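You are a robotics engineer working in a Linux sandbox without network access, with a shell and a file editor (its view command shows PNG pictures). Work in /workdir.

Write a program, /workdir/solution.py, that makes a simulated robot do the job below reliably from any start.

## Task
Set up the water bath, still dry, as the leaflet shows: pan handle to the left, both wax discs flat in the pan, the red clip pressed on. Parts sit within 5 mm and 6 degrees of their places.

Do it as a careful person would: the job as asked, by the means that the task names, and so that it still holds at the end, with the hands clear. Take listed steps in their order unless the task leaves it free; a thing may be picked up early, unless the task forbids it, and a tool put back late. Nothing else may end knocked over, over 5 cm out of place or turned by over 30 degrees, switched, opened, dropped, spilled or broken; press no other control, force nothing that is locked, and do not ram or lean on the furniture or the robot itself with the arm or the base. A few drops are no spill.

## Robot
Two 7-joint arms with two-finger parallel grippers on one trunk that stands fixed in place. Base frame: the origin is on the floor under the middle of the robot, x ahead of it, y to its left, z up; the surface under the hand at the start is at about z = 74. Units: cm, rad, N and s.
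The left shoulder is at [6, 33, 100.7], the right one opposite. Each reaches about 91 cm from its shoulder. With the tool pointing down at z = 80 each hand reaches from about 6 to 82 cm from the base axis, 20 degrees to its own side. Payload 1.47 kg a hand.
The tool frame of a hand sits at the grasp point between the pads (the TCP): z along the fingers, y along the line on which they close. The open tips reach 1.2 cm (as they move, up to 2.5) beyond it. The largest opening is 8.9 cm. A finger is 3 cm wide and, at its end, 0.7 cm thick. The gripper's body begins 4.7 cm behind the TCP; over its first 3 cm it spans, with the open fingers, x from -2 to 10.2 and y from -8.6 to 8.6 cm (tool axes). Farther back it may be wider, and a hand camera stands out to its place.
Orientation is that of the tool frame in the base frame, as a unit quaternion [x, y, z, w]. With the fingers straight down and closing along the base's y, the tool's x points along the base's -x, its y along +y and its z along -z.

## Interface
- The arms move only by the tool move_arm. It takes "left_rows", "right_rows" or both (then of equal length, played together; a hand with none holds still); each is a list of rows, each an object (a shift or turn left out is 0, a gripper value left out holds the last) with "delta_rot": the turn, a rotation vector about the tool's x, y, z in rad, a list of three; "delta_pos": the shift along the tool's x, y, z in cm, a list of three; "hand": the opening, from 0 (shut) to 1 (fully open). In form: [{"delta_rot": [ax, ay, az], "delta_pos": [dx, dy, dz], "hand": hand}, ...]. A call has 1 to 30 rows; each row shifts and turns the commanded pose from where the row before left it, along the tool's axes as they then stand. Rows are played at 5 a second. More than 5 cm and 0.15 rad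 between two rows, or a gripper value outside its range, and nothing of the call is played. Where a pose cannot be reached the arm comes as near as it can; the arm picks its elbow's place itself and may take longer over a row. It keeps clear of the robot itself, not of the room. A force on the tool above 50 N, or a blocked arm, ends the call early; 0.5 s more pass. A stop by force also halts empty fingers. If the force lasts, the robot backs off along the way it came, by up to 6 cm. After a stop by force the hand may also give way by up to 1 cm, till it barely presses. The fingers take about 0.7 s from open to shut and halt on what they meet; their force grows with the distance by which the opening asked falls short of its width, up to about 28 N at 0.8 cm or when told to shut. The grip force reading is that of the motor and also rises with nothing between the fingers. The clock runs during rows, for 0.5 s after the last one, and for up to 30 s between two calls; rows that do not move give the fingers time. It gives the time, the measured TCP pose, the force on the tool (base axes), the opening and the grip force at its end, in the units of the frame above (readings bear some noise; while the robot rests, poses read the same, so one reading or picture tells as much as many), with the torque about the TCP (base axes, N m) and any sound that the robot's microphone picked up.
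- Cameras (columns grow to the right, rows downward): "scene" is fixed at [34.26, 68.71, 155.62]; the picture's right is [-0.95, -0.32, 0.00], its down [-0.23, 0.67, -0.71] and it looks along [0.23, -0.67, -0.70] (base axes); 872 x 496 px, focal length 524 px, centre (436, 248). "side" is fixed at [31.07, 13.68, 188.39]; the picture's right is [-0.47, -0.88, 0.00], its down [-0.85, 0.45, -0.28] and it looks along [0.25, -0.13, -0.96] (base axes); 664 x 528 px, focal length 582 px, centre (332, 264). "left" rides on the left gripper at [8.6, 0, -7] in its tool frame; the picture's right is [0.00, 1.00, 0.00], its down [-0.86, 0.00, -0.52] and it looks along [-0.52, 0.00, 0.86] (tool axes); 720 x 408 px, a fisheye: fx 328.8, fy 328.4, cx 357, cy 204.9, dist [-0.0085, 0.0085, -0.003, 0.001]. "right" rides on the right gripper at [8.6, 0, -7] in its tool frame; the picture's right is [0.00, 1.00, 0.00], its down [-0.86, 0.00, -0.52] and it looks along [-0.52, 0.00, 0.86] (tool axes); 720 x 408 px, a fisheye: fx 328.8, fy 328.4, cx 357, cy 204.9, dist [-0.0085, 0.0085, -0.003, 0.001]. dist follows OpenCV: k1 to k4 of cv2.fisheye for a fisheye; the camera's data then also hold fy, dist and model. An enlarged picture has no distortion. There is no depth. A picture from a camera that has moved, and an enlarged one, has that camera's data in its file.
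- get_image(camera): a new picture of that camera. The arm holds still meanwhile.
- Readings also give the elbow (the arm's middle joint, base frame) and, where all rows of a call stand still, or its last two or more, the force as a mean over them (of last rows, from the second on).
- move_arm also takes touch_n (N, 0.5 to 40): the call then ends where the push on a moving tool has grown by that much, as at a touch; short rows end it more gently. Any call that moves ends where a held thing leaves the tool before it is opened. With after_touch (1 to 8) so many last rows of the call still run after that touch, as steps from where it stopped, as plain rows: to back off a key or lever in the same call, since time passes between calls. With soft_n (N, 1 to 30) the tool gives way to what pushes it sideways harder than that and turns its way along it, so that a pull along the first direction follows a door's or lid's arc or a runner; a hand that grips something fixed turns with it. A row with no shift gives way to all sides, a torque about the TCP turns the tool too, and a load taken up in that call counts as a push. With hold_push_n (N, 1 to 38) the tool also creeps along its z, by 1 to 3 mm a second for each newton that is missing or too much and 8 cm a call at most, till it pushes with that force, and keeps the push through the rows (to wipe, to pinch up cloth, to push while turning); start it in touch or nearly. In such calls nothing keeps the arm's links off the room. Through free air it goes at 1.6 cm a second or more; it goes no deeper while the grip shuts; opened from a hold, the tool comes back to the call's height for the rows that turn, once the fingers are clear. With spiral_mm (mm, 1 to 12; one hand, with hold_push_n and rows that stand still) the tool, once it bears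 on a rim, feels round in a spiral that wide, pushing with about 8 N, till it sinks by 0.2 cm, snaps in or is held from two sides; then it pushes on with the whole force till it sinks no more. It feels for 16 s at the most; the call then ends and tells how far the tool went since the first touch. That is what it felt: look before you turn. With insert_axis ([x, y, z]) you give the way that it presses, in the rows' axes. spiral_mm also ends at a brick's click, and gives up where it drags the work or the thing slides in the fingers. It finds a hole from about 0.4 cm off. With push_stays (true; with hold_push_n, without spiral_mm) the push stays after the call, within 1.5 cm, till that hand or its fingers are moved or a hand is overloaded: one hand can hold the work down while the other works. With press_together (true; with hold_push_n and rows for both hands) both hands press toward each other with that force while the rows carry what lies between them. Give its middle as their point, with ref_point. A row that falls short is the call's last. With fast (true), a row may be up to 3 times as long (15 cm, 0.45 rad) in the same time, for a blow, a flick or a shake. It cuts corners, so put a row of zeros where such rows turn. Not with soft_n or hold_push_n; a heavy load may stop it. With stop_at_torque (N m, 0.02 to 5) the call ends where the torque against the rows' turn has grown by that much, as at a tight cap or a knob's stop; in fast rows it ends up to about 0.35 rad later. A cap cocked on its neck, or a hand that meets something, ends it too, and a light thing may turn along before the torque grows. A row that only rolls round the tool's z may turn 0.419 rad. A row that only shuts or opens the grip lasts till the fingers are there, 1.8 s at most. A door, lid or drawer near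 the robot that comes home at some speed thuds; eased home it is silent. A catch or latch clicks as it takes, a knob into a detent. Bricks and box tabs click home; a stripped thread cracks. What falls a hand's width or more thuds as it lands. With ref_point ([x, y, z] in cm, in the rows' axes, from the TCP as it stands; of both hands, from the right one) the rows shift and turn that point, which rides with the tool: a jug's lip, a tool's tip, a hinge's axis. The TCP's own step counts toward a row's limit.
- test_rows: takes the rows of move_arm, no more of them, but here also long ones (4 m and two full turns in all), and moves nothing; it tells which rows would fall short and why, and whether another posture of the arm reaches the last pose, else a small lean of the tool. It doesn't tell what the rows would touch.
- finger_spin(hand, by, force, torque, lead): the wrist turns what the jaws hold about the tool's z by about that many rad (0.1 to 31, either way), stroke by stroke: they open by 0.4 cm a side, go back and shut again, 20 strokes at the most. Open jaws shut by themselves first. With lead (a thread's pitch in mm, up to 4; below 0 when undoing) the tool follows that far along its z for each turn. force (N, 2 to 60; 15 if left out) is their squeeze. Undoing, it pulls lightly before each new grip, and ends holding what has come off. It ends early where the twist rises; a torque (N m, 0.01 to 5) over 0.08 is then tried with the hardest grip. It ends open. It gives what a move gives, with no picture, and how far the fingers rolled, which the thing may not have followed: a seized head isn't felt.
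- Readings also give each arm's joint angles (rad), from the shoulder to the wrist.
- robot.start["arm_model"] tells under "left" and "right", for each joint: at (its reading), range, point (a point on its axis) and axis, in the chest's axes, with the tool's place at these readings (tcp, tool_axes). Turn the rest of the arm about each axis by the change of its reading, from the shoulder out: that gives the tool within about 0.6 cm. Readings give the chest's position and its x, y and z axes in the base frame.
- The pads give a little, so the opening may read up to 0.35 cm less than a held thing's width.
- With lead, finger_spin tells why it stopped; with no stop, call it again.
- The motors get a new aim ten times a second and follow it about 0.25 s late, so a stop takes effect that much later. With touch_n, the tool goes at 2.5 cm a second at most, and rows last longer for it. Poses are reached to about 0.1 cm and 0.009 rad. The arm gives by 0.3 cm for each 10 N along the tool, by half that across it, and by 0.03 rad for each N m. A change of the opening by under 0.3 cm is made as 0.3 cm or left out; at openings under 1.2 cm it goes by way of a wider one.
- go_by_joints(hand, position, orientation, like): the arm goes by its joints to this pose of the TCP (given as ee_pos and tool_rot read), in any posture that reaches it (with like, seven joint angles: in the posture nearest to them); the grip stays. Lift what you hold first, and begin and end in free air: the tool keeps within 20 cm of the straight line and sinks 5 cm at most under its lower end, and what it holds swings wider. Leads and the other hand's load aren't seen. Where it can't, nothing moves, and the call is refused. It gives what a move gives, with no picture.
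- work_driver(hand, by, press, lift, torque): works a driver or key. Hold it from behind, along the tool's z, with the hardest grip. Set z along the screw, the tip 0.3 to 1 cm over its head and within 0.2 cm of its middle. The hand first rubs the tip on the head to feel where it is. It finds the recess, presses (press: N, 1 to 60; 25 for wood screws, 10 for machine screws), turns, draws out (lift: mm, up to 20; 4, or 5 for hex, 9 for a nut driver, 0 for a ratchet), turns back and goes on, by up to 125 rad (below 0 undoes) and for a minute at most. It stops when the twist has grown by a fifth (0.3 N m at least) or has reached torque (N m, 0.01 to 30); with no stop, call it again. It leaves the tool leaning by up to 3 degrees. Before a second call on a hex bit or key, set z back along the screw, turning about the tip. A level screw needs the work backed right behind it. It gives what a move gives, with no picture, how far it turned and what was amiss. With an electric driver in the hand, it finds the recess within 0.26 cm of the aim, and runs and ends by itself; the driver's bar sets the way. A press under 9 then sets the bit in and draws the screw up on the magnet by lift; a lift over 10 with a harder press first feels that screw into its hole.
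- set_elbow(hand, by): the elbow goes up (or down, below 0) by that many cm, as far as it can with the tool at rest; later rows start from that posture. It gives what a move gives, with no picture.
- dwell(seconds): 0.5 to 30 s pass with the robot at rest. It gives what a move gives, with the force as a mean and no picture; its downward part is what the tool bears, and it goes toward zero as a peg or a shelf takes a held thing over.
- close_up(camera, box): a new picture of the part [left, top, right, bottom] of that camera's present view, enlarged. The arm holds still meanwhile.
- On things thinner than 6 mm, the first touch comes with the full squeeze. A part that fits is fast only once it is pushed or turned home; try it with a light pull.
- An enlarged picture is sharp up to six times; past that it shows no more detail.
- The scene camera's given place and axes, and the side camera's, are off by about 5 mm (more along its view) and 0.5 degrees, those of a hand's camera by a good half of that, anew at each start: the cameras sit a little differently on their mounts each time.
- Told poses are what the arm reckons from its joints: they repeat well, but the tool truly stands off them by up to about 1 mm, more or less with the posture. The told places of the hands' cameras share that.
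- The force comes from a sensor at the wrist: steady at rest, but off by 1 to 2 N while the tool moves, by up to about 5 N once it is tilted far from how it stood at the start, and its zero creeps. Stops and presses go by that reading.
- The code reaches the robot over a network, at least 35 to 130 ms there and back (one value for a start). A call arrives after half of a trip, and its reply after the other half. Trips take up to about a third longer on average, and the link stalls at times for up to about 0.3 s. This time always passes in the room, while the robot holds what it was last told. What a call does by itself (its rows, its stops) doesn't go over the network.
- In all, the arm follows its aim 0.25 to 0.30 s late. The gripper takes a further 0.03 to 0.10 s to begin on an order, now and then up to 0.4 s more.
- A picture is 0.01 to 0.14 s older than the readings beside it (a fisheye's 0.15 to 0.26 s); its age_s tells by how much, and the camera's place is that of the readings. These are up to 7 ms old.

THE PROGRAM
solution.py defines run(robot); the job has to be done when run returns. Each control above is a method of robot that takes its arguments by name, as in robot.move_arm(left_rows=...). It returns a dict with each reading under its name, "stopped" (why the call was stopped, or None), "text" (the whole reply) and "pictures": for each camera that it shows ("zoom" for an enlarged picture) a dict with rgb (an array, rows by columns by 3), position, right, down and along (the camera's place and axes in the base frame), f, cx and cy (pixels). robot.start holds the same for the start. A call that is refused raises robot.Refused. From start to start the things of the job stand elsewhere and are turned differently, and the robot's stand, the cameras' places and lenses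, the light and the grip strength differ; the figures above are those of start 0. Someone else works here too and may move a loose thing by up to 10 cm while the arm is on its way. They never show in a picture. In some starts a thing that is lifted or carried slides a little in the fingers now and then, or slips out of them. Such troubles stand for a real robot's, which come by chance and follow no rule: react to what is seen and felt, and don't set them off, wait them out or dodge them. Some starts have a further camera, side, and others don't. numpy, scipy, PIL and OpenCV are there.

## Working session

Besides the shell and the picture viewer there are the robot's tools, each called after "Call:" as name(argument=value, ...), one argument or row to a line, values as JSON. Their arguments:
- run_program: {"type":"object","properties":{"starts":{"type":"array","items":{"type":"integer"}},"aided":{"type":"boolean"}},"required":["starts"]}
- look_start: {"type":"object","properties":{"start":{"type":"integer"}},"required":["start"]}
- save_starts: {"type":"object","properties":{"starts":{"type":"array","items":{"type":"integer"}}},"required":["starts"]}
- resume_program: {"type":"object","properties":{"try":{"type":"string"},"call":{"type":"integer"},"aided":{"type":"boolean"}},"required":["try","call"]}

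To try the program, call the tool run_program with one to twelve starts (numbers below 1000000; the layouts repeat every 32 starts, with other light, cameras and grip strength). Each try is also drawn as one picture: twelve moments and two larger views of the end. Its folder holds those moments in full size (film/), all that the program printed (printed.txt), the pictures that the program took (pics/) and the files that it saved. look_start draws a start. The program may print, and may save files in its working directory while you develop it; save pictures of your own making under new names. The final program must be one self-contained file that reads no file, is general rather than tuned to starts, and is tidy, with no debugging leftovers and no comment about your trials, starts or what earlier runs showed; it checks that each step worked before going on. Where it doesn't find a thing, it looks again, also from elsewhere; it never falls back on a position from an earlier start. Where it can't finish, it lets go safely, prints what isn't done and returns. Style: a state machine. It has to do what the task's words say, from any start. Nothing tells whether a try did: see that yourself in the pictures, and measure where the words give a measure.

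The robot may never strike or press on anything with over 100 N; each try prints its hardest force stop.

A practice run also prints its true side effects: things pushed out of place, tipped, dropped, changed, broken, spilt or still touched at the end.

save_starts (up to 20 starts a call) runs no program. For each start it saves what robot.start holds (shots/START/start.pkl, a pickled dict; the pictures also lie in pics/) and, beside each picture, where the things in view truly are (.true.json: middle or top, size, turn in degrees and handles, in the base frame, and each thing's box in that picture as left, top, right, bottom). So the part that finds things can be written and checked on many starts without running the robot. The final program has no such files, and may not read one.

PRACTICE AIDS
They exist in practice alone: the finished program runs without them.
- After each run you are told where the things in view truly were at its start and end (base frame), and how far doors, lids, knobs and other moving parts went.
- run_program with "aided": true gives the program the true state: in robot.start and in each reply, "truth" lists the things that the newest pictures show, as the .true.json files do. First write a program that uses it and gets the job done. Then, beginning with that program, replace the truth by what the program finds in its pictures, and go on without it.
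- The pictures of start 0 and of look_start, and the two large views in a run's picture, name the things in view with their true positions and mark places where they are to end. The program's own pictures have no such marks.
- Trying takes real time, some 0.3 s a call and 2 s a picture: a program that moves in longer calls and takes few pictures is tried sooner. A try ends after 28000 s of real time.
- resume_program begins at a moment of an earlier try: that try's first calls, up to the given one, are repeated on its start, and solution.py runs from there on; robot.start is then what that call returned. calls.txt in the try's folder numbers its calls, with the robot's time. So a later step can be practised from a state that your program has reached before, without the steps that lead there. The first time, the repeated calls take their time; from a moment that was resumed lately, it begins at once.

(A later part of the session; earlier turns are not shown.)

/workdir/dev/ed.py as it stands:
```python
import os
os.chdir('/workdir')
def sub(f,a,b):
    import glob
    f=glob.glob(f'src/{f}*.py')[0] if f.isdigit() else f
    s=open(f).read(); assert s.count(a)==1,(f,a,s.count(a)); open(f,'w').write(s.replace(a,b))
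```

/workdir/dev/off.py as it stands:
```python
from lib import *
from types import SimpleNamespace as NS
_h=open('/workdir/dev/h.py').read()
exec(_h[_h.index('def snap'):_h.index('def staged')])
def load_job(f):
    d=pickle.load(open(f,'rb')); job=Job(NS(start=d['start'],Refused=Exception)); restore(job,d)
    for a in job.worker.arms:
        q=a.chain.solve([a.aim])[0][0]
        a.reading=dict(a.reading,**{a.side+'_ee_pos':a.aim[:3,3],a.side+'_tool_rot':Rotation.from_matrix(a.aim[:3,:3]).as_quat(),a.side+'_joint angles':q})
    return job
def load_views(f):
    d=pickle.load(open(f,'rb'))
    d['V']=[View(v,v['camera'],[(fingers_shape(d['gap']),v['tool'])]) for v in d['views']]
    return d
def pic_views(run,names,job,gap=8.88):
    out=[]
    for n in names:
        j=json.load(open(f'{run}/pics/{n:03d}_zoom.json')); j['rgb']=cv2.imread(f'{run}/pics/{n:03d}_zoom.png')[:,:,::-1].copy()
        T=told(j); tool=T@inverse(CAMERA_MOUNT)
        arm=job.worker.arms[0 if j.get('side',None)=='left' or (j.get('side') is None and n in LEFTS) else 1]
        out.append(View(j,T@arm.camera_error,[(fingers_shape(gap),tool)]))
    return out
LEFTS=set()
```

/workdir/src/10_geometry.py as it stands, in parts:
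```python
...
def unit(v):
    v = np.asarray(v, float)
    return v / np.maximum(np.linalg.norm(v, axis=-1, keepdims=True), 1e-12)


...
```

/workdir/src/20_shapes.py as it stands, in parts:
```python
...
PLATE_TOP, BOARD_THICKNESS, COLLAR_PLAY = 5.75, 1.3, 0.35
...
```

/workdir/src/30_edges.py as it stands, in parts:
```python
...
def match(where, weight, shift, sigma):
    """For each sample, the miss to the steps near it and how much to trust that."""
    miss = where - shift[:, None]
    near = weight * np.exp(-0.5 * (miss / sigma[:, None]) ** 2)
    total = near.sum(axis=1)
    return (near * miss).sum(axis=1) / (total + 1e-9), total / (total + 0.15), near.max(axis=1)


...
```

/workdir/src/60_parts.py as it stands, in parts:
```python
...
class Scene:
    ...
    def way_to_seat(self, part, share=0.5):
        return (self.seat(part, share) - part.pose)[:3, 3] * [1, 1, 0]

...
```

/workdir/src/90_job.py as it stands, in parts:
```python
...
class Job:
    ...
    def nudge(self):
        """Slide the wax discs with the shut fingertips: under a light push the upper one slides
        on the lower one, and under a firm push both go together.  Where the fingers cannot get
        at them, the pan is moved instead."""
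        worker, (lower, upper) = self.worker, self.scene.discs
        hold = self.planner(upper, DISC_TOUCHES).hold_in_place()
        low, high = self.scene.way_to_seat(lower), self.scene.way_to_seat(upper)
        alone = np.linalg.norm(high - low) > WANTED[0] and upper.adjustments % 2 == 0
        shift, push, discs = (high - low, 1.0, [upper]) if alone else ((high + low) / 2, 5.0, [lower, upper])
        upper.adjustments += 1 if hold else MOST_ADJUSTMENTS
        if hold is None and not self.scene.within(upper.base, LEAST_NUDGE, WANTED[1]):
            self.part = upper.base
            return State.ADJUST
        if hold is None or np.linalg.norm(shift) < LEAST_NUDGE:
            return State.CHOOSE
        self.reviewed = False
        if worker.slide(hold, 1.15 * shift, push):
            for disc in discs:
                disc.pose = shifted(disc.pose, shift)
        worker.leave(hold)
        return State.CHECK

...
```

```bash
cd /workdir && cp -r src tmp/src_bak9 && python3 - <<'E'
import sys; sys.path.insert(0,'dev')
from ed import sub
sub('90',"+ 0.12 * unit(scene.way_to_seat(scene.pot, 1))","+ COLLAR_PLAY * unit(scene.way_to_seat(scene.pot, 1))")
E
grep -n "COLLAR_PLAY" src/*.py; sed -n '/#19[0-9] /,/#215 /p' runs/046_start109/dev.txt | head -40; ls runs/046_start109 | grep -E "^v(19|20)"; echo; grep -n "#26[0-9]\|#27[0-9]" runs/046_start110/dev.txt; ls runs/046_start110 | grep -E "^v(26|27)"
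```

```text
src/20_shapes.py:7:PLATE_TOP, BOARD_THICKNESS, COLLAR_PLAY = 5.75, 1.3, 0.35
src/60_parts.py:245:            shift = unit(slack * [1, 1, 0]) * max(np.linalg.norm(slack[:2]) - COLLAR_PLAY, 0)
src/90_job.py:272:        way = scene.way_to_seat(collar, 1) + COLLAR_PLAY * unit(scene.way_to_seat(scene.pot, 1))
  #190 inspect collar 0.83 [0.87 0.78] 543 d [-0.   -0.07 -0.02  0.    0.   -0.09] at [ 73.52 -33.58  75.33] tilt 0.0 hd 77.0
#190 t370 w419 cpu58 PLAN collar
  plan True 0.0 r w3.49 g5.1 c0.0 sl0 at[ 68.35 -30.83  77.98] cam62 -> r w3.49 g4.2 c0.0 sl0 at[62.28 -0.3  88.87] cam75
#190 t370 w420 cpu58 PICK collar
  #193 glance collar 0.79 [0.79] 240 d [-0.01 -0.04 -0.    0.    0.    0.02] at [ 73.51 -33.62  75.33] tilt 0.0 hd 77.0
  #200 measure_grip collar 0.83 [0.83] 210 d [ 0.11 -0.   -0.03  0.07  0.03  0.5 ] at [ 73.46 -33.54  79.69] tilt 0.3 hd 77.7
#200 t385 w431 cpu59 CARRY collar
  #203 measure_grip collar 0.77 [0.77] 210 d [ 0.01  0.02 -0.02  0.13 -0.05  0.2 ] at [68.06 -1.79 88.7 ] tilt 0.3 hd 89.4
  #205 glance pot 0.46 [0.46] 44 d [0. 0. 0. 0. 0. 0.] at [67.91 -1.84 80.9 ] tilt 0.0 hd -90.6
  !! Lost('the pot is not where it was') [(array([ 0.43,  0.7 ,  0.14,  1.21, -0.1 ,  1.24, -0.71]), array([62.45, -0.17, 91.35]))]
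#205 t392 w439 cpu60 RECOVER collar
   #210 move_arm stop: stopped in row 13 (right hand): touch [] [ 0.5  0.1 -0.5]
#212 t408 w455 cpu61 SURVEY collar
  leaf True cal [(np.True_, array([ 0.25,  0.09,  0.48,  0.06,  0.01, -0.13])), (np.True_, array([-0.08, -0.01,  0.44,  0.03,  0.01,  0.03]))] []
#232 t434 w476 cpu65 REVIEW collar
  #238 inspect pot 0.88 [0.9  0.86] 397 d [ 0.02  0.   -0.01 -0.    0.   -0.02] at [67.93 -1.84 80.89] tilt 0.0 hd -90.6
  #244 inspect trivet 0.74 [0.72 0.77] 592 d [ 0.03 -0.   -0.03 -0.   -0.   -0.16] at [67.99 -1.84 81.45] tilt 0.0 hd -90.3
#244 t452 w488 cpu66 CHOOSE collar
#244 t452 w496 cpu68 CHECK collar
  #252 inspect collar 0.77 [0.75 0.8 ] 543 d [ 0.08 -0.03  0.37  0.   -0.   -0.  ] at [ 75.07 -29.64  75.36] tilt 0.0 hd 90.1
#252 t473 w509 cpu69 PLAN collar
  plan True 0.0 r w3.49 g5.1 c0.0 sl0 at[ 69.22 -29.65  78.  ] cam-90 -> r w3.49 g4.2 c0.0 sl0 at[62.08 -1.81 88.87] cam-90
#252 t473 w509 cpu69 PICK collar
  #255 glance collar 0.84 [0.84] 245 d [-0.03  0.   -0.   -0.    0.    0.07] at [ 75.04 -29.64  75.36] tilt 0.0 hd 90.2
  #262 measure_grip collar 0.78 [0.78] 217 d [ 0.04  0.03 -0.03 -0.11 -0.06 -0.21] at [ 75.12 -29.63  79.82] tilt 0.2 hd 89.9
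#262 t487 w521 cpu70 CARRY collar
  #265 measure_grip collar 0.78 [0.78] 217 d [-0.03 -0.01  0.    0.05  0.19  0.14] at [67.97 -1.71 88.7 ] tilt 0.2 hd 90.0
  #267 glance pot 0.62 [0.62] 92 d [ 0.04 -0.02  0.   -0.    0.   -0.  ] at [67.97 -1.86 80.89] tilt 0.0 hd -90.6
#268 t494 w530 cpu71 PLACE collar
  #271 measure_grip collar 0.81 [0.81] 217 d [ 0.    0.02  0.01  0.1  -0.07  0.12] at [67.99 -1.77 87.17] tilt 0.1 hd 89.6
   #272 move_arm stop: stopped in row 9 (right hand): touch [] [ 0.4 -0.3 -0.1]
#275 t506 w542 cpu71 CHECK collar
  #281 inspect collar 0.86 [0.86 0.87] 537 d [ 0.02  0.04  0.18 -0.06  0.13  0.03] at [68.   -1.81 86.41] tilt 0.0 hd 89.7
  err [-0.04  0.05  0.18] [0.2  0.02]
#281 t516 w548 cpu72 CHOOSE collar
#281 t516 w548 cpu72 CHECK pan
  #287 inspect pan 0.8 [0.8 0.8] 1093 d [ 0.1  -0.04  0.07  0.    0.   -0.14] at [ 55.77 -33.05  75.42] tilt 0.0 hd 97.0
#287 t528 w557 cpu73 PLAN pan
  plan True 0.3 r w0.6 g2.2 c0.1 sl4 at[ 58.36 -29.74  83.65] cam-38 -> r w0.6 g2.2 c0.2 sl4 at[64.97 -4.79 91.33] cam135
#287 t528 w557 cpu74 PICK pan
v190_insp_colla.jpg
v193_glan_colla.jpg
v200_meas_colla.jpg
v203_meas_colla.jpg
v205_glan_pot.jpg

97:  #262 measure_grip collar 0.83 [0.83] 212 d [ 0.06 -0.01 -0.03 -0.3   0.51  0.12] at [ 69.27 -33.7   79.81] tilt 0.3 hd 25.5
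98:#262 t514 w606 cpu97 CARRY collar
99:  #265 measure_grip collar 0.77 [0.77] 212 d [ 0.08 -0.02  0.02 -1.79  0.29  1.29] at [62.82  3.14 88.6 ] tilt 1.8 hd 91.5
100:  #267 glance pot 0.5 [0.5] 41 d [ 0.33 -0.17  0.   -0.    0.    0.  ] at [63.27  2.93 80.88] tilt 1.6 hd -90.1
101:  #270 measure_grip collar 0.75 [0.75] 212 d [ 0.01  0.   -0.    0.05 -0.02  0.05] at [63.17  3.09 88.72] tilt 0.3 hd 90.2
102:  #272 glance pot 0.43 [0.43] 44 d [0. 0. 0. 0. 0. 0.] at [63.27  2.93 80.88] tilt 1.6 hd -90.1
104:#272 t525 w620 cpu98 RECOVER collar
105:   #275 move_arm stop: stopped in row 28 (right hand): touch [] [ 0.2 -0.8  0.5]
106:#277 t541 w637 cpu101 SURVEY collar
v262_meas_colla.jpg
v265_meas_colla.jpg
v267_glan_pot.jpg
v270_meas_colla.jpg
v272_glan_pot.jpg
```

View /workdir/runs/046_start109/v205_glan_pot.jpg

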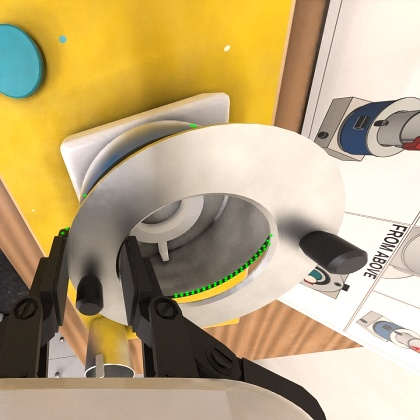

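```bash
cd /workdir && grep -h "glance" runs/04[0-6]_start*/dev.txt | awk '{print $3, $4, $5, $6, $7}' | sed 's/wax disc//' | python3 -c "
import sys,re,collections
d=collections.defaultdict(list)
for l in sys.stdin:
    pass
"; python3 - <<'E'
import glob,re,collections
import numpy as np
d=collections.defaultdict(list)
for f in sorted(glob.glob('/workdir/runs/04[0-6]_start*/dev.txt')):
    st=None
    for l in open(f):
        m=re.match(r'#\d+ t\d+ w\d+ cpu\d+ (\w+) ?(.*)',l)
        if m: st=m.group(1),m.group(2)
        m=re.match(r'\s+#(\d+) glance (.*?) ([\d.]+) \[.*?\] (\d+) d \[(.*?)\]',l)
        if m and st[0]=='CARRY':
            v=np.array(m.group(5).split(),float)
            d[st[1],m.group(2)].append((float(m.group(3)),int(m.group(4)),round(float(np.hypot(*v[:2])),2)))
for k,v in d.items():
    print(k,len(v),sorted(v)[:14])
E
```

```text
('pot', 'warmer') 75 [(0.56, 62, 0.02), (0.56, 66, 0.28), (0.62, 64, 0.05), (0.63, 62, 0.03), (0.66, 58, 0.26), (0.66, 59, 0.29), (0.66, 61, 0.02), (0.67, 56, 0.29), (0.67, 58, 0.3), (0.68, 81, 0.18), (0.69, 82, 0.06), (0.7, 74, 0.11), (0.72, 62, 0.19), (0.72, 65, 0.04)]
('trivet', 'pot') 55 [(0.68, 102, 0.02), (0.7, 138, 0.07), (0.71, 128, 0.13), (0.76, 97, 0.08), (0.76, 109, 0.08), (0.76, 115, 0.04), (0.77, 95, 0.05), (0.77, 96, 0.17), (0.77, 136, 0.0), (0.78, 97, 0.02), (0.79, 97, 0.07), (0.79, 101, 0.03), (0.8, 97, 0.03), (0.8, 97, 0.04)]
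('collar', 'pot') 56 [(0.43, 44, 0.0), (0.46, 44, 0.0), (0.47, 72, 0.13), (0.5, 41, 0.37), (0.5, 68, 0.07), (0.51, 77, 0.14), (0.52, 49, 0.55), (0.54, 43, 0.3), (0.54, 72, 0.16), (0.55, 103, 0.08), (0.56, 40, 0.28), (0.56, 70, 0.08), (0.56, 90, 0.01), (0.58, 56, 0.14)]
('pan', 'collar') 50 [(0.45, 145, 0.15), (0.62, 155, 0.03), (0.68, 145, 0.09), (0.69, 141, 0.03), (0.7, 147, 0.21), (0.71, 145, 0.04), (0.72, 139, 0.07), (0.72, 143, 0.06), (0.72, 147, 0.03), (0.73, 143, 0.02), (0.73, 143, 0.09), (0.74, 130, 0.05), (0.75, 158, 0.03), (0.76, 141, 0.06)]
('lower wax disc', 'pan') 49 [(0.6, 363, 0.02), (0.63, 360, 0.11), (0.65, 317, 0.12), (0.66, 297, 0.04), (0.68, 310, 0.06), (0.71, 315, 0.0), (0.71, 321, 0.16), (0.72, 320, 0.12), (0.72, 341, 0.04), (0.73, 283, 0.04), (0.73, 353, 0.17), (0.73, 354, 0.04), (0.74, 276, 0.09), (0.74, 367, 0.07)]
('upper wax disc', 'pan') 47 [(0.55, 349, 0.27), (0.59, 320, 0.14), (0.62, 320, 0.1), (0.64, 392, 0.04), (0.65, 303, 0.15), (0.68, 302, 0.02), (0.7, 312, 0.01), (0.7, 352, 0.02), (0.71, 281, 0.04), (0.71, 299, 0.08), (0.72, 281, 0.07), (0.72, 310, 0.02), (0.72, 347, 0.03), (0.73, 322, 0.03)]
('clip', 'pan') 56 [(0.51, 324, 0.18), (0.57, 406, 0.18), (0.62, 398, 0.17), (0.63, 403, 0.03), (0.64, 401, 0.04), (0.65, 305, 0.13), (0.66, 297, 0.22), (0.67, 290, 0.06), (0.67, 295, 0.25), (0.67, 307, 0.14), (0.67, 407, 0.09), (0.67, 473, 0.1), (0.68, 301, 0.06), (0.68, 302, 0.13)]
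('thermometer', 'clip') 64 [(0.33, 216, 0.0), (0.71, 143, 0.2), (0.72, 226, 0.07), (0.74, 227, 0.09), (0.75, 204, 0.26), (0.75, 226, 0.13), (0.75, 227, 0.14), (0.76, 148, 0.07), (0.76, 205, 0.02), (0.76, 227, 0.06), (0.77, 134, 0.01), (0.77, 145, 0.15), (0.77, 160, 0.14), (0.77, 162, 0.04)]
('thermometer', 'warmer') 5 [(0.56, 64, 0.02), (0.57, 64, 0.37), (0.58, 64, 0.18), (0.58, 158, 0.03), (0.59, 161, 0.36)]
```

```bash
cd /workdir && ls runs/046_start109 | grep -v "^v[0-9]\|^s[0-9]"; cat dev/fin.py; python3 - <<'E'
import glob,re,collections
import numpy as np
d=collections.defaultdict(list)
for f in sorted(glob.glob('/workdir/runs/04[0-6]_start*/dev.txt')):
    st=None
    for l in open(f):
        m=re.match(r'#\d+ t\d+ w\d+ cpu\d+ (\w+) ?(.*)',l)
        if m: st=m.group(1),m.group(2)
        m=re.match(r'\s+#(\d+) glance (.*?) ([\d.]+) \[.*?\] (\d+) d \[(.*?)\]',l)
        if m:
            v=np.array(m.group(5).split(),float)
            d[st[0],st[1],m.group(2)].append((int(m.group(4)),float(m.group(3)),round(float(np.hypot(*v[:2])),2)))
for k,v in d.items():
    a=np.array(v)
    print(k,len(v),'count pct',np.percentile(a[:,0],[0,10,50,90]).round(),'shift pct',np.percentile(a[:,2],[50,90,100]).round(2))
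E
```

```text
calls.txt
dev.txt
film
film.png
joints.txt
pics
printed.txt
solution.py
# final errors as the program sees them: to the warmer's axis / to the base
import sys,glob; sys.path.insert(0,'/workdir/dev')
from off import *
for pat in sys.argv[1:]:
  for d in sorted(glob.glob(f'/workdir/runs/{pat}_*')):
    f=glob.glob(d+'/s*_FINISH.pkl')
    if not f: continue
    job=load_job(f[0]); sc=job.scene
    if not all(p.placed for p in sc.parts): print(d[14:],'incomplete'); continue
    W=sc.warmer.pose; true=np.array([np.round((W[0,3]-3)/5)*5+3,np.round((W[1,3]-3)/5)*5+3])
    out=[]
    for p in sc.parts[:6]:
        c=apply(p.pose,p.shape.centre*(p is sc.pan))[:2]-(W[:3,:3]@p.shape.centre*(p is sc.pan))[:2]
        out.append(f'{p.name[:3]} {np.linalg.norm(c-W[:2,3]):.2f}/{np.linalg.norm(c-p.base.pose[:2,3]):.2f}')
    log=open(d+'/dev.txt').read()
    print(d[14:],'Werr',(W[:2,3]-true).round(2),*out,'adj',log.count(' ADJUST'),'nud',log.count(' NUDGE'))
('PICK', 'upper wax disc', 'upper wax disc') 67 count pct [122. 125. 126. 128.] shift pct [0.04 0.09 0.29]
('PICK', 'thermometer', 'thermometer') 97 count pct [ 92. 130. 157. 171.] shift pct [0.04 0.08 0.18]
('PICK', 'pot', 'pot') 66 count pct [171. 179. 185. 190.] shift pct [0.04 0.07 0.15]
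('CARRY', 'pot', 'warmer') 75 count pct [45. 51. 61. 73.] shift pct [0.11 0.28 0.53]
('PICK', 'trivet', 'trivet') 50 count pct [280. 283. 290. 297.] shift pct [0.03 0.07 0.15]
('CARRY', 'trivet', 'pot') 55 count pct [ 91.  95. 100. 121.] shift pct [0.04 0.08 0.17]
('PICK', 'collar', 'collar') 54 count pct [228. 230. 239. 245.] shift pct [0.05 0.08 0.1 ]
('CARRY', 'collar', 'pot') 56 count pct [28. 42. 72. 92.] shift pct [0.09 0.2  0.55]
('PICK', 'pan', 'pan') 55 count pct [412. 464. 519. 539.] shift pct [0.05 0.09 0.14]
('CARRY', 'pan', 'collar') 50 count pct [120. 134. 142. 153.] shift pct [0.05 0.09 0.21]
('PICK', 'lower wax disc', 'lower wax disc') 66 count pct [123. 126. 127. 128.] shift pct [0.03 0.1  0.16]
('CARRY', 'lower wax disc', 'pan') 49 count pct [276. 309. 344. 364.] shift pct [0.06 0.14 0.24]
('CARRY', 'upper wax disc', 'pan') 47 count pct [270. 289. 317. 356.] shift pct [0.05 0.13 0.27]
('PICK', 'clip', 'clip') 90 count pct [128. 150. 184. 206.] shift pct [0.04 0.1  0.28]
('CARRY', 'clip', 'pan') 56 count pct [ 86. 282. 308. 408.] shift pct [0.06 0.18 0.25]
('CARRY', 'thermometer', 'clip') 64 count pct [134. 154. 224. 227.] shift pct [0.08 0.19 0.42]
('ADJUST', 'pan', 'pan') 12 count pct [276. 279. 351. 468.] shift pct [0.08 0.15 0.23]
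('CARRY', 'thermometer', 'warmer') 5 count pct [ 64.  64.  64. 160.] shift pct [0.18 0.37 0.37]
('ADJUST', 'collar', 'collar') 4 count pct [226. 227. 233. 239.] shift pct [0.1  0.14 0.15]
('ADJUST', 'pot', 'pot') 2 count pct [191. 191. 192. 194.] shift pct [0.08 0.08 0.08]
```

```bash
cd /workdir && python3 - <<'E'
import sys; sys.path.insert(0,'dev')
from ed import sub
sub('80','''"""Follow a part at rest in one more view; returns how far it lay off."""''','''"""Follow a part at rest in one more view, if enough of it shows.  Returns how far it lay off."""''')
sub('80',"view, others)) < 30:","view, others)) < 85:")
E
python3 dev/fin.py 046; sed -n '1,260p' runs/046_start110/dev.txt | cut -c1-170 | grep -v "CHOOSE\|PLAN\|plan True" | sed -n '8,175p'
```

```text
046_start104 Werr [ 0.05 -0.09] pot 0.15/0.15 tri 0.12/0.06 col 0.18/0.04 pan 0.34/0.17 low 0.27/0.04 upp 0.03/0.31 adj 0 nud 1
046_start105 Werr [ 0.09 -0.05] pot 0.24/0.24 tri 0.17/0.14 col 0.13/0.15 pan 0.13/0.14 low 0.04/0.18 upp 0.33/0.17 adj 1 nud 3
046_start106 Werr [-0.1  -0.07] pot 0.05/0.05 tri 0.13/0.15 col 0.09/0.09 pan 0.11/0.08 low 0.14/0.10 upp 0.09/0.11 adj 0 nud 0
046_start107 Werr [-0.03  0.06] pot 0.10/0.10 tri 0.08/0.10 col 0.08/0.14 pan 0.12/0.08 low 0.14/0.02 upp 0.17/0.05 adj 0 nud 1
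046_start108 Werr [0.03 0.09] pot 0.18/0.18 tri 0.14/0.16 col 0.24/0.33 pan 0.29/0.05 low 0.25/0.05 upp 0.24/0.13 adj 0 nud 3
046_start109 Werr [-0.08  0.16] pot 0.04/0.04 tri 0.06/0.03 col 0.12/0.09 pan 0.16/0.05 low 0.19/0.05 upp 0.18/0.05 adj 0 nud 0
046_start110 Werr [-0.01  0.04] pot 0.17/0.17 tri 0.19/0.18 col 0.27/0.18 pan 0.24/0.04 low 0.27/0.18 upp 0.15/0.20 adj 5 nud 8
046_start111 Werr [-0.01  0.01] pot 0.13/0.13 tri 0.10/0.13 col 0.08/0.06 pan 0.14/0.09 low 0.06/0.05 upp 0.16/0.12 adj 0 nud 0
046_start112 Werr [ 0.   -0.25] pot 0.22/0.22 tri 0.11/0.30 col 0.17/0.10 pan 0.24/0.22 low 0.06/0.06 upp 0.32/0.29 adj 0 nud 2
046_start128 incomplete
046_start129 Werr [-0.07 -0.02] pot 0.29/0.29 tri 0.14/0.41 col 0.22/0.22 pan 0.15/0.12 low 0.17/0.00 upp 0.12/0.09 adj 2 nud 1
046_start130 Werr [0.   0.05] pot 0.42/0.42 tri 0.04/0.38 col 0.24/0.35 pan 0.24/0.07 low 0.05/0.19 upp 0.12/0.10 adj 0 nud 1
  plan False 0.0 l w5.18 g6.8 c0.0 sl0 at[63.03 17.54 77.73] cam0 -> l w5.18 g5.9 c0.0 sl0 at[58.03 19.18 77.93] cam45
#45 t89 w219 cpu40 PICK lower wax disc
  #48 glance lower wax disc 0.82 [0.82] 127 d [-0.02  0.01  0.    0.    0.   -0.  ] at [63.01 17.54 75.14] tilt 0.0 hd -90.0
  #55 measure_grip lower wax disc 0.85 [0.85] 117 d [ 0.14  0.    0.17  0.05 -0.4   0.  ] at [63.04 17.61 79.68] tilt 0.2 hd -90.2
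#55 t117 w236 cpu40 SET_DOWN lower wax disc
   #56 move_arm stop: stopped in row 5 (left hand): the held thing left the tool; the commanded pose is now the measured one [] [-0.3 -0.2 -0.2]
  !! Trouble('the left arm stopped in row 5 (left hand): the held thing left the tool; the commanded pose is now the measured one') [(array([ 0.2 ,  0.47,  0.07,  1.84, -
#56 t119 w237 cpu40 RECOVER lower wax disc
#58 t122 w239 cpu40 SURVEY lower wax disc
  leaf True cal [(np.True_, array([ 0.14,  0.38, -0.28, -0.08,  0.15,  0.01])), (np.True_, array([ 0.17, -0.17,  0.39,  0.2 , -0.12, -0.12]))] []
#77 t147 w265 cpu46 REVIEW lower wax disc
#77 t147 w267 cpu46 CHECK lower wax disc
  #84 inspect lower wax disc 0.8 [0.78 0.81] 255 d [-0.05 -0.03 -0.22 -0.    0.    0.  ] at [61.69 18.   75.12] tilt 0.0 hd -64.3
  plan False 0.0 l w5.18 g6.8 c0.0 sl0 at[61.69 18.   77.72] cam26 -> l w5.18 g5.9 c0.0 sl0 at[58.03 19.18 77.93] cam45
#84 t168 w294 cpu59 PICK lower wax disc
  #87 glance lower wax disc 0.83 [0.83] 127 d [-0.03  0.01  0.   -0.    0.    0.  ] at [61.66 18.   75.12] tilt 0.0 hd -64.3
  #94 measure_grip lower wax disc 0.87 [0.87] 119 d [ 0.08  0.    0.17  0.09 -0.2   0.  ] at [61.72 18.1  79.66] tilt 0.3 hd -64.6
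#94 t193 w310 cpu60 SET_DOWN lower wax disc
   #97 move_arm stop: stopped in row 12 (left hand): touch [] [-0.2  0.1  0.4]
#99 t203 w320 cpu61 CHECK clip
  #106 inspect clip 0.85 [0.82 0.87] 476 d [-0.03  0.    0.04  0.    0.   -0.36] at [61.45 -9.8  75.38] tilt 0.0 hd -109.5
  plan False 1.5 r w3.28 g4.9 c0.0 sl0 at[61.45 -9.8  78.49] cam-20 -> r w3.28 g4.0 c0.0 sl0 at[ 62.07 -20.81  78.45] cam0
#106 t221 w338 cpu65 PICK clip
  #109 glance clip 0.89 [0.89] 216 d [ 0.    0.01 -0.   -0.    0.    0.21] at [61.45 -9.79 75.38] tilt 0.0 hd -109.3
  #116 measure_grip clip 0.88 [0.88] 165 d [ 0.05  0.02 -0.17  0.01  0.13  0.07] at [61.38 -9.72 79.72] tilt 0.3 hd -109.5
#116 t236 w352 cpu66 SET_DOWN clip
   #119 move_arm stop: stopped in row 9 (right hand): touch [] [ 0.8 -0.2  0.3]
#121 t246 w362 cpu66 CHECK pot
  #130 inspect pot 0.68 [0.61 0.75] 413 d [ 0.03 -0.   -0.35 -0.75 -0.71  0.16] at [69.59 31.53 74.99] tilt 1.0 hd -0.0
#130 t265 w377 cpu69 PICK pot
  #134 glance pot 0.58 [0.58] 188 d [ 0.06 -0.14  0.    0.    0.   -0.61] at [69.66 31.39 74.99] tilt 1.0 hd -0.6
  #141 measure_grip pot 0.74 [0.74] 153 d [0.1  0.04 0.16 0.09 0.59 0.05] at [69.59 31.53 79.53] tilt 0.4 hd -0.5
#141 t287 w393 cpu70 CARRY pot
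  #145 measure_grip pot 0.74 [0.74] 154 d [ 0.01  0.02 -0.02  0.04  0.02 -0.06] at [62.98  3.16 83.05] tilt 0.1 hd -90.0
  #147 glance warmer 0.73 [0.73] 64 d [-0.06 -0.14 -0.   -0.    0.   -0.  ] at [62.99  3.04 75.34] tilt 0.0 hd -90.0
#148 t297 w405 cpu71 PLACE pot
  #151 measure_grip pot 0.72 [0.72] 154 d [-0.    0.   -0.01 -0.01 -0.    0.02] at [62.92  3.03 81.96] tilt 0.1 hd -90.0
   #152 move_arm stop: stopped in row 12 (left hand): touch [] [ 0.1 -0.6 -1.8]
#155 t308 w418 cpu71 CHECK pot
  #163 inspect pot 0.66 [0.52 0.8 ] 412 d [ 0.07  0.15 -0.25  1.47  0.7   0.5 ] at [63.09  3.22 80.84] tilt 1.6 hd -89.2
  err [-0.19  0.1  -0.25] [0.33 1.72]
#163 t322 w434 cpu75 ADJUST pot
  #166 glance pot 0.52 [0.52] 194 d [-0.08  0.02 -0.   -0.   -0.   -0.  ] at [63.01  3.24 80.84] tilt 1.6 hd -89.2
#171 t338 w443 cpu76 PLACE pot
  #174 measure_grip pot 0.75 [0.75] 159 d [ 0.06 -0.05 -0.03 -0.02 -1.88  0.76] at [63.29  3.15 81.62] tilt 1.0 hd -88.6
   #175 move_arm stop: stopped in row 11 (left hand): touch [] [ 0.1 -0.7 -1.6]
#178 t347 w453 cpu76 REVIEW pot
  #186 inspect pot 0.62 [0.54 0.7 ] 410 d [ 0.11  0.09 -0.27  0.7  -0.76 -0.35] at [63.19  3.11 80.82] tilt 1.0 hd -90.1
#186 t360 w469 cpu80 ADJUST pot
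  #189 glance pot 0.59 [0.59] 191 d [ 0.07 -0.03  0.    0.   -0.   -0.  ] at [63.26  3.08 80.82] tilt 1.0 hd -90.1
#194 t379 w480 cpu80 PLACE pot
  #197 measure_grip pot 0.73 [0.73] 159 d [ 0.19 -0.06 -0.   -0.19 -0.47  1.4 ] at [63.33  3.08 81.55] tilt 1.6 hd -88.6
   #198 move_arm stop: stopped in row 11 (left hand): touch [] [-0.1 -0.4 -1.5]
#201 t388 w490 cpu80 REVIEW pot
  #207 inspect pot 0.68 [0.83 0.54] 416 d [ 0.04  0.06 -0.21  1.19  0.82 -0.04] at [63.06  3.05 80.88] tilt 1.6 hd -90.1
#207 t398 w505 cpu84 CHECK trivet
  #213 inspect trivet 0.74 [0.75 0.72] 618 d [-0.06 -0.02 -0.25 -0.    0.    0.23] at [46.35 28.34 75.09] tilt 0.0 hd 106.2
#213 t412 w520 cpu89 PICK trivet
  #216 glance trivet 0.7 [0.7] 280 d [-0.    0.02  0.   -0.   -0.   -0.02] at [46.35 28.36 75.09] tilt 0.0 hd 106.2
  #223 measure_grip trivet 0.82 [0.82] 252 d [ 0.17 -0.08  0.24 -0.09 -0.13  2.87] at [46.4  28.54 79.7 ] tilt 0.2 hd 109.2
#223 t431 w534 cpu89 CARRY trivet
  #227 measure_grip trivet 0.74 [0.74] 251 d [-0.01  0.01  0.02 -0.02  0.02  0.02] at [63.12  3.   88.81] tilt 0.1 hd -89.8
  #229 glance pot 0.71 [0.71] 128 d [-0.12  0.05 -0.   -0.   -0.    0.  ] at [62.94  3.1  80.88] tilt 1.6 hd -90.1
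#230 t446 w551 cpu90 PLACE trivet
  #234 measure_grip trivet 0.81 [0.81] 230 d [-0.   -0.    0.   -0.   -0.1   0.03] at [62.94  3.02 82.56] tilt 0.1 hd -89.8
#237 t465 w567 cpu91 CHECK trivet
  #243 inspect trivet 0.63 [0.57 0.69] 552 d [ 0.13 -0.04 -0.08 -0.01 -0.03  0.1 ] at [63.06  3.02 81.27] tilt 0.0 hd -89.8
  err [ 0.04  0.09 -0.08] [0.13 0.25]
#243 t477 w578 cpu95 CHECK collar
  #252 inspect collar 0.73 [0.63 0.82] 539 d [-0.02 -0.02  0.04  0.   -0.    0.03] at [ 69.33 -33.79  75.38] tilt 0.0 hd 25.4
#252 t499 w593 cpu96 PICK collar
  #255 glance collar 0.62 [0.62] 241 d [-0.03  0.02 -0.    0.   -0.    0.13] at [ 69.3  -33.77  75.38] tilt 0.0 hd 25.5
  #262 measure_grip collar 0.83 [0.83] 212 d [ 0.06 -0.01 -0.03 -0.3   0.51  0.12] at [ 69.27 -33.7   79.81] tilt 0.3 hd 25.5
#262 t514 w606 cpu97 CARRY collar
  #265 measure_grip collar 0.77 [0.77] 212 d [ 0.08 -0.02  0.02 -1.79  0.29  1.29] at [62.82  3.14 88.6 ] tilt 1.8 hd 91.5
  #267 glance pot 0.5 [0.5] 41 d [ 0.33 -0.17  0.   -0.    0.    0.  ] at [63.27  2.93 80.88] tilt 1.6 hd -90.1
  #270 measure_grip collar 0.75 [0.75] 212 d [ 0.01  0.   -0.    0.05 -0.02  0.05] at [63.17  3.09 88.72] tilt 0.3 hd 90.2
  #272 glance pot 0.43 [0.43] 44 d [0. 0. 0. 0. 0. 0.] at [63.27  2.93 80.88] tilt 1.6 hd -90.1
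  !! Lost('the pot is not where it was') [(array([ 0.52,  0.67,  0.21,  1.26, -0.17,  1.2 , -0.28]), array([58.08,  6.09, 91.4 ]))]
#272 t525 w620 cpu98 RECOVER collar
   #275 move_arm stop: stopped in row 28 (right hand): touch [] [ 0.2 -0.8  0.5]
#277 t541 w637 cpu101 SURVEY collar
  leaf True cal [(np.True_, array([ 0.14,  0.38, -0.28, -0.08,  0.15,  0.01])), (np.True_, array([ 0.17, -0.17,  0.39,  0.2 , -0.12, -0.12]))] []
#296 t568 w693 cpu123 REVIEW collar
  #302 inspect pot 0.77 [0.87 0.68] 33 d [-0.14 -0.    0.05 -0.59  1.52 -0.02] at [63.14  2.93 80.93] tilt 2.6 hd -90.1
  #309 inspect trivet 0.63 [0.62 0.65] 414 d [ 0.01 -0.02  0.01  0.78  1.68 -0.31] at [63.07  3.01 81.28] tilt 1.9 hd -90.1
#309 t611 w722 cpu129 CHECK collar
  #317 inspect collar 0.59 [0.69 0.5 ] 543 d [-0.06 -0.01 -0.21  0.    0.    0.09] at [63.25  3.11 86.2 ] tilt 0.0 hd 90.6
  err [-0.13  0.19 -0.06] [0.24 0.6 ]
#317 t629 w738 cpu134 CHECK pan
  #325 inspect pan 0.74 [0.71 0.78] 1076 d [-0.08  0.02  0.05  0.   -0.    0.34] at [ 52.54 -26.88  75.39] tilt 0.0 hd -89.9
#325 t652 w753 cpu137 PICK pan
  #328 glance pan 0.8 [0.8] 516 d [-0.04 -0.03 -0.    0.   -0.   -0.  ] at [ 52.5  -26.91  75.39] tilt 0.0 hd -89.9
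  #335 measure_grip pan 0.76 [0.76] 429 d [ 0.05 -0.1   0.    0.07  0.39 -0.28] at [ 52.08 -27.39  82.81] tilt 0.3 hd -89.9
#335 t670 w768 cpu138 CARRY pan
  #338 measure_grip pan 0.81 [0.81] 429 d [-0.   -0.    0.01  0.12  0.02  0.03] at [63.19  3.11 89.19] tilt 0.2 hd -89.5
  #340 glance collar 0.45 [0.45] 145 d [-0.11  0.1   0.   -0.   -0.    0.  ] at [63.15  3.21 86.2 ] tilt 0.0 hd 90.6
#341 t678 w778 cpu139 PLACE pan
  #345 measure_grip pan 0.78 [0.78] 398 d [ 0.    0.   -0.    0.07 -0.02 -0.04] at [63.12  3.23 83.84] tilt 0.2 hd -90.0
   #346 move_arm stop: stopped in row 9 (right hand): touch [] [ 0.6 -0.8 -0.2]
#349 t697 w798 cpu141 CHECK pan
  #356 inspect pan 0.78 [0.8  0.77] 990 d [ 0.06  0.05  0.22 -0.22  0.07 -0.34] at [63.15  3.22 83.12] tilt 0.0 hd -89.8
  err [-0.1   0.09  0.22] [0.26 0.15]
#356 t710 w808 cpu142 ADJUST pan
  #360 glance pan 0.75 [0.75] 473 d [ 0.09 -0.11 -0.    0.   -0.   -0.  ] at [63.24  3.11 83.12] tilt 0.0 hd -89.8
#365 t730 w822 cpu143 PLACE pan
  #368 measure_grip pan 0.81 [0.81] 336 d [ 0.09  0.12 -0.03  0.35 -0.09  1.1 ] at [63.24  3.26 83.95] tilt 0.2 hd -88.6
   #369 move_arm stop: stopped in row 12 (left hand): touch [] [ 0.1 -0.3 -0.1]
#372 t740 w834 cpu144 REVIEW pan
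  #379 inspect collar 0.64 [0.9  0.36] 320 d [ 0.13 -0.13  0.1  -0.   -0.   -0.13] at [63.28  3.09 86.3 ] tilt 0.0 hd 90.5
  #386 inspect pan 0.65 [0.64 0.66] 996 d [ 0.15 -0.02 -0.07  0.23 -0.23  0.01] at [63.23  3.11 82.83] tilt 0.0 hd -89.6
#386 t768 w873 cpu161 ADJUST pan
  #390 glance pan 0.52 [0.52] 468 d [ 0.09 -0.07 -0.   -0.   -0.    0.  ] at [63.32  3.04 82.83] tilt 0.0 hd -89.6
#395 t799 w897 cpu163 PLACE pan
  #398 measure_grip pan 0.77 [0.77] 319 d [-0.11 -0.1   0.4  -0.06 -0.11  1.89] at [63.19  3.25 84.06] tilt 0.2 hd -87.8
   #399 move_arm stop: stopped in row 12 (left hand): touch [] [-0.1 -0.5  0.1]
#402 t809 w910 cpu164 REVIEW pan
  #409 inspect collar 0.59 [0.73 0.45] 303 d [0. 0. 0. 0. 0. 0.] at [63.28  3.09 86.3 ] tilt 1.1 hd 90.5
  !! Lost('the collar is not where it was') [(array([ 0.39,  0.33,  0.11,  1.56, -0.03,  0.94, -0.02]), array([ 62.97,   3.21, 102.53]))]
#409 t821 w922 cpu168 RECOVER pan
#410 t826 w924 cpu168 SURVEY pan
  leaf True cal [(np.True_, array([ 0.14,  0.38, -0.28, -0.08,  0.15,  0.01])), (np.True_, array([ 0.17, -0.17,  0.39,  0.2 , -0.12, -0.12]))] []
#429 t850 w948 cpu174 REVIEW pan
  #436 inspect pot 0.94 [0.93 0.94] 34 d [ 0.03  0.11  0.16 -0.68 -2.51 -0.31] at [63.16  3.04 81.09] tilt 0.0 hd -90.4
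  #442 inspect trivet 0.61 [0.61  nan] 11 d [ 0.01  0.19  0.2  -0.79 -1.68  0.08] at [63.08  3.2  81.48] tilt 0.0 hd -90.0
  #449 inspect pan 0.76 [0.75 0.76] 993 d [ 0.01  0.12  0.16  0.22 -0.24 -0.13] at [63.16  3.11 83.16] tilt 0.0 hd -90.0
#449 t890 w982 cpu180 CHECK collar
  #456 inspect collar 0.89 [0.9  0.88] 340 d [-0.03 -0.01 -0.    0.   -0.   -0.2 ] at [63.19  3.17 86.4 ] tilt 0.0 hd -89.6
  err [-0.14  0.11 -0.02] [0.18 0.58]
#456 t904 w991 cpu181 CHECK lower wax disc
  #463 inspect lower wax disc 0.62 [0.71 0.52] 252 d [-0.   -0.04 -0.3   0.   -0.   -0.  ] at [58.21 19.23 75.04] tilt 0.0 hd -44.8
#463 t922 w1004 cpu184 PICK lower wax disc
  #467 glance lower wax disc 0.74 [0.74] 127 d [-0.04 -0.01  0.    0.    0.    0.  ] at [58.18 19.22 75.04] tilt 0.0 hd -44.8
  #474 measure_grip lower wax disc 0.88 [0.88] 117 d [ 0.08  0.02  0.32  0.48  0.07 -0.  ] at [58.22 19.32 85.7 ] tilt 0.3 hd -44.6
#474 t949 w1023 cpu185 CARRY lower wax disc
  #477 measure_grip lower wax disc 0.79 [0.79] 117 d [-0.   -0.    0.   -0.11  0.04 -0.  ] at [63.23  3.21 94.24] tilt 0.5 hd 0.1
  #479 glance pan 0.75 [0.75] 364 d [ 0.08  0.01 -0.    0.   -0.   -0.  ] at [63.24  3.11 83.16] tilt 0.0 hd -90.0
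#480 t956 w1033 cpu186 PLACE lower wax disc
   #482 move_arm stop:  ['heard: thud'] [-0.1 -0.3  0.5]
#483 t964 w1040 cpu186 CHECK lower wax disc
  #489 inspect lower wax disc 0.76 [0.68 0.85] 225 d [ 0.12  0.2  -0.36  5.82 -1.64  0.02] at [63.27  3.25 83.15] tilt 6.1 hd -0.1
  err [-0.18  0.15 -0.36] [0.43 6.11]
#489 t974 w1047 cpu187 CHECK upper wax disc
  #495 inspect upper wax disc 0.79 [0.77 0.82] 257 d [-0.11 -0.   -0.47 -1.19  0.22 -0.56] at [45.5  18.37 74.87] tilt 25.1 hd 179.9
#495 t985 w1055 cpu188 PICK upper wax disc
  #499 glance upper wax disc 0.42 [0.42] 126 d [0. 0. 0. 0. 0. 0.] at [45.5  18.37 74.87] tilt 25.1 hd 179.9
  !! Lost('the upper wax disc is not where it was') [(array([ 0.73,  0.65,  0.34,  1.66, -0.65,  0.79, -1.71]), array([43.32, 18.38, 81.83]))]
#499 t997 w1063 cpu188 RECOVER upper wax disc
#500 t1000 w1065 cpu188 SURVEY upper wax disc
  leaf True cal [(np.True_, array([ 0.14,  0.38, -0.28, -0.08,  0.15,  0.01])), (np.True_, array([ 0.17, -0.17,  0.39,  0.2 , -0.12, -0.12]))] []
#520 t1032 w1107 cpu210 REVIEW upper wax disc
  #527 inspect collar 0.64 [0.92 0.35] 311 d [ 0.11 -0.08 -0.11 -0.    0.    0.01] at [63.29  3.09 86.29] tilt 0.0 hd -89.6
  #534 inspect pan 0.66 [0.72 0.6 ] 979 d [-0.11 -0.11 -0.26 -0.53  0.64  0.07] at [63.13  3.01 82.9 ] tilt 0.8 hd -89.9
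  #541 inspect lower wax disc 0.74 [0.84 0.65] 230 d [-0.05 -0.   -0.03 -0.72  2.07  0.19] at [63.22  3.25 83.12] tilt 5.1 hd 0.1
#541 t1106 w1166 cpu227 CHECK upper wax disc
  #547 inspect upper wax disc 0.79 [0.82 0.77] 261 d [-0.17  0.05 -0.11 -0.98 -0.63 -0.46] at [45.51 18.36 74.89] tilt 25.2 hd 179.8
#547 t1118 w1177 cpu231 PICK upper wax disc
  #553 glance upper wax disc 0.49 [0.49] 125 d [0.24 0.16 0.   2.61 0.17 1.23] at [45.75 18.52 74.89] tilt 25.2 hd 179.9
  #560 measure_grip upper wax disc 0.84 [0.84] 121 d [-0.21 -0.07  0.25 -2.13 -2.03 -0.3 ] at [44.05 18.66 79.3 ] tilt 24.2 hd -180.0
#560 t1149 w1200 cpu231 CARRY upper wax disc
  #564 measure_grip upper wax disc 0.8 [0.8] 120 d [-0.01  0.    0.01  0.06  0.01  0.01] at [63.14  3.12 94.07] tilt 0.2 hd -44.8
  #566 glance pan 0.55 [0.55] 349 d [-0.26 -0.06 -0.    0.    0.    0.  ] at [62.87  2.95 82.9 ] tilt 0.8 hd -89.9
#567 t1166 w1219 cpu233 PLACE upper wax disc
#570 t1175 w1227 cpu233 CHECK upper wax disc
  #578 inspect upper wax disc 0.83 [0.84 0.81] 241 d [-0.08 -0.17  0.31 -0.15 -0.16 -0.  ] at [62.86  2.78 85.15] tilt 0.0 hd -44.8
  err [ 0.21 -0.07  0.31] [0.38 0.  ]
#578 t1183 w1234 cpu234 ADJUST pan
  #583 glance pan 0.57 [0.57] 465 d [ 0.14  0.04  0.   -0.   -0.   -0.  ] at [63.01  2.99 82.9 ] tilt 0.8 hd -89.9
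```

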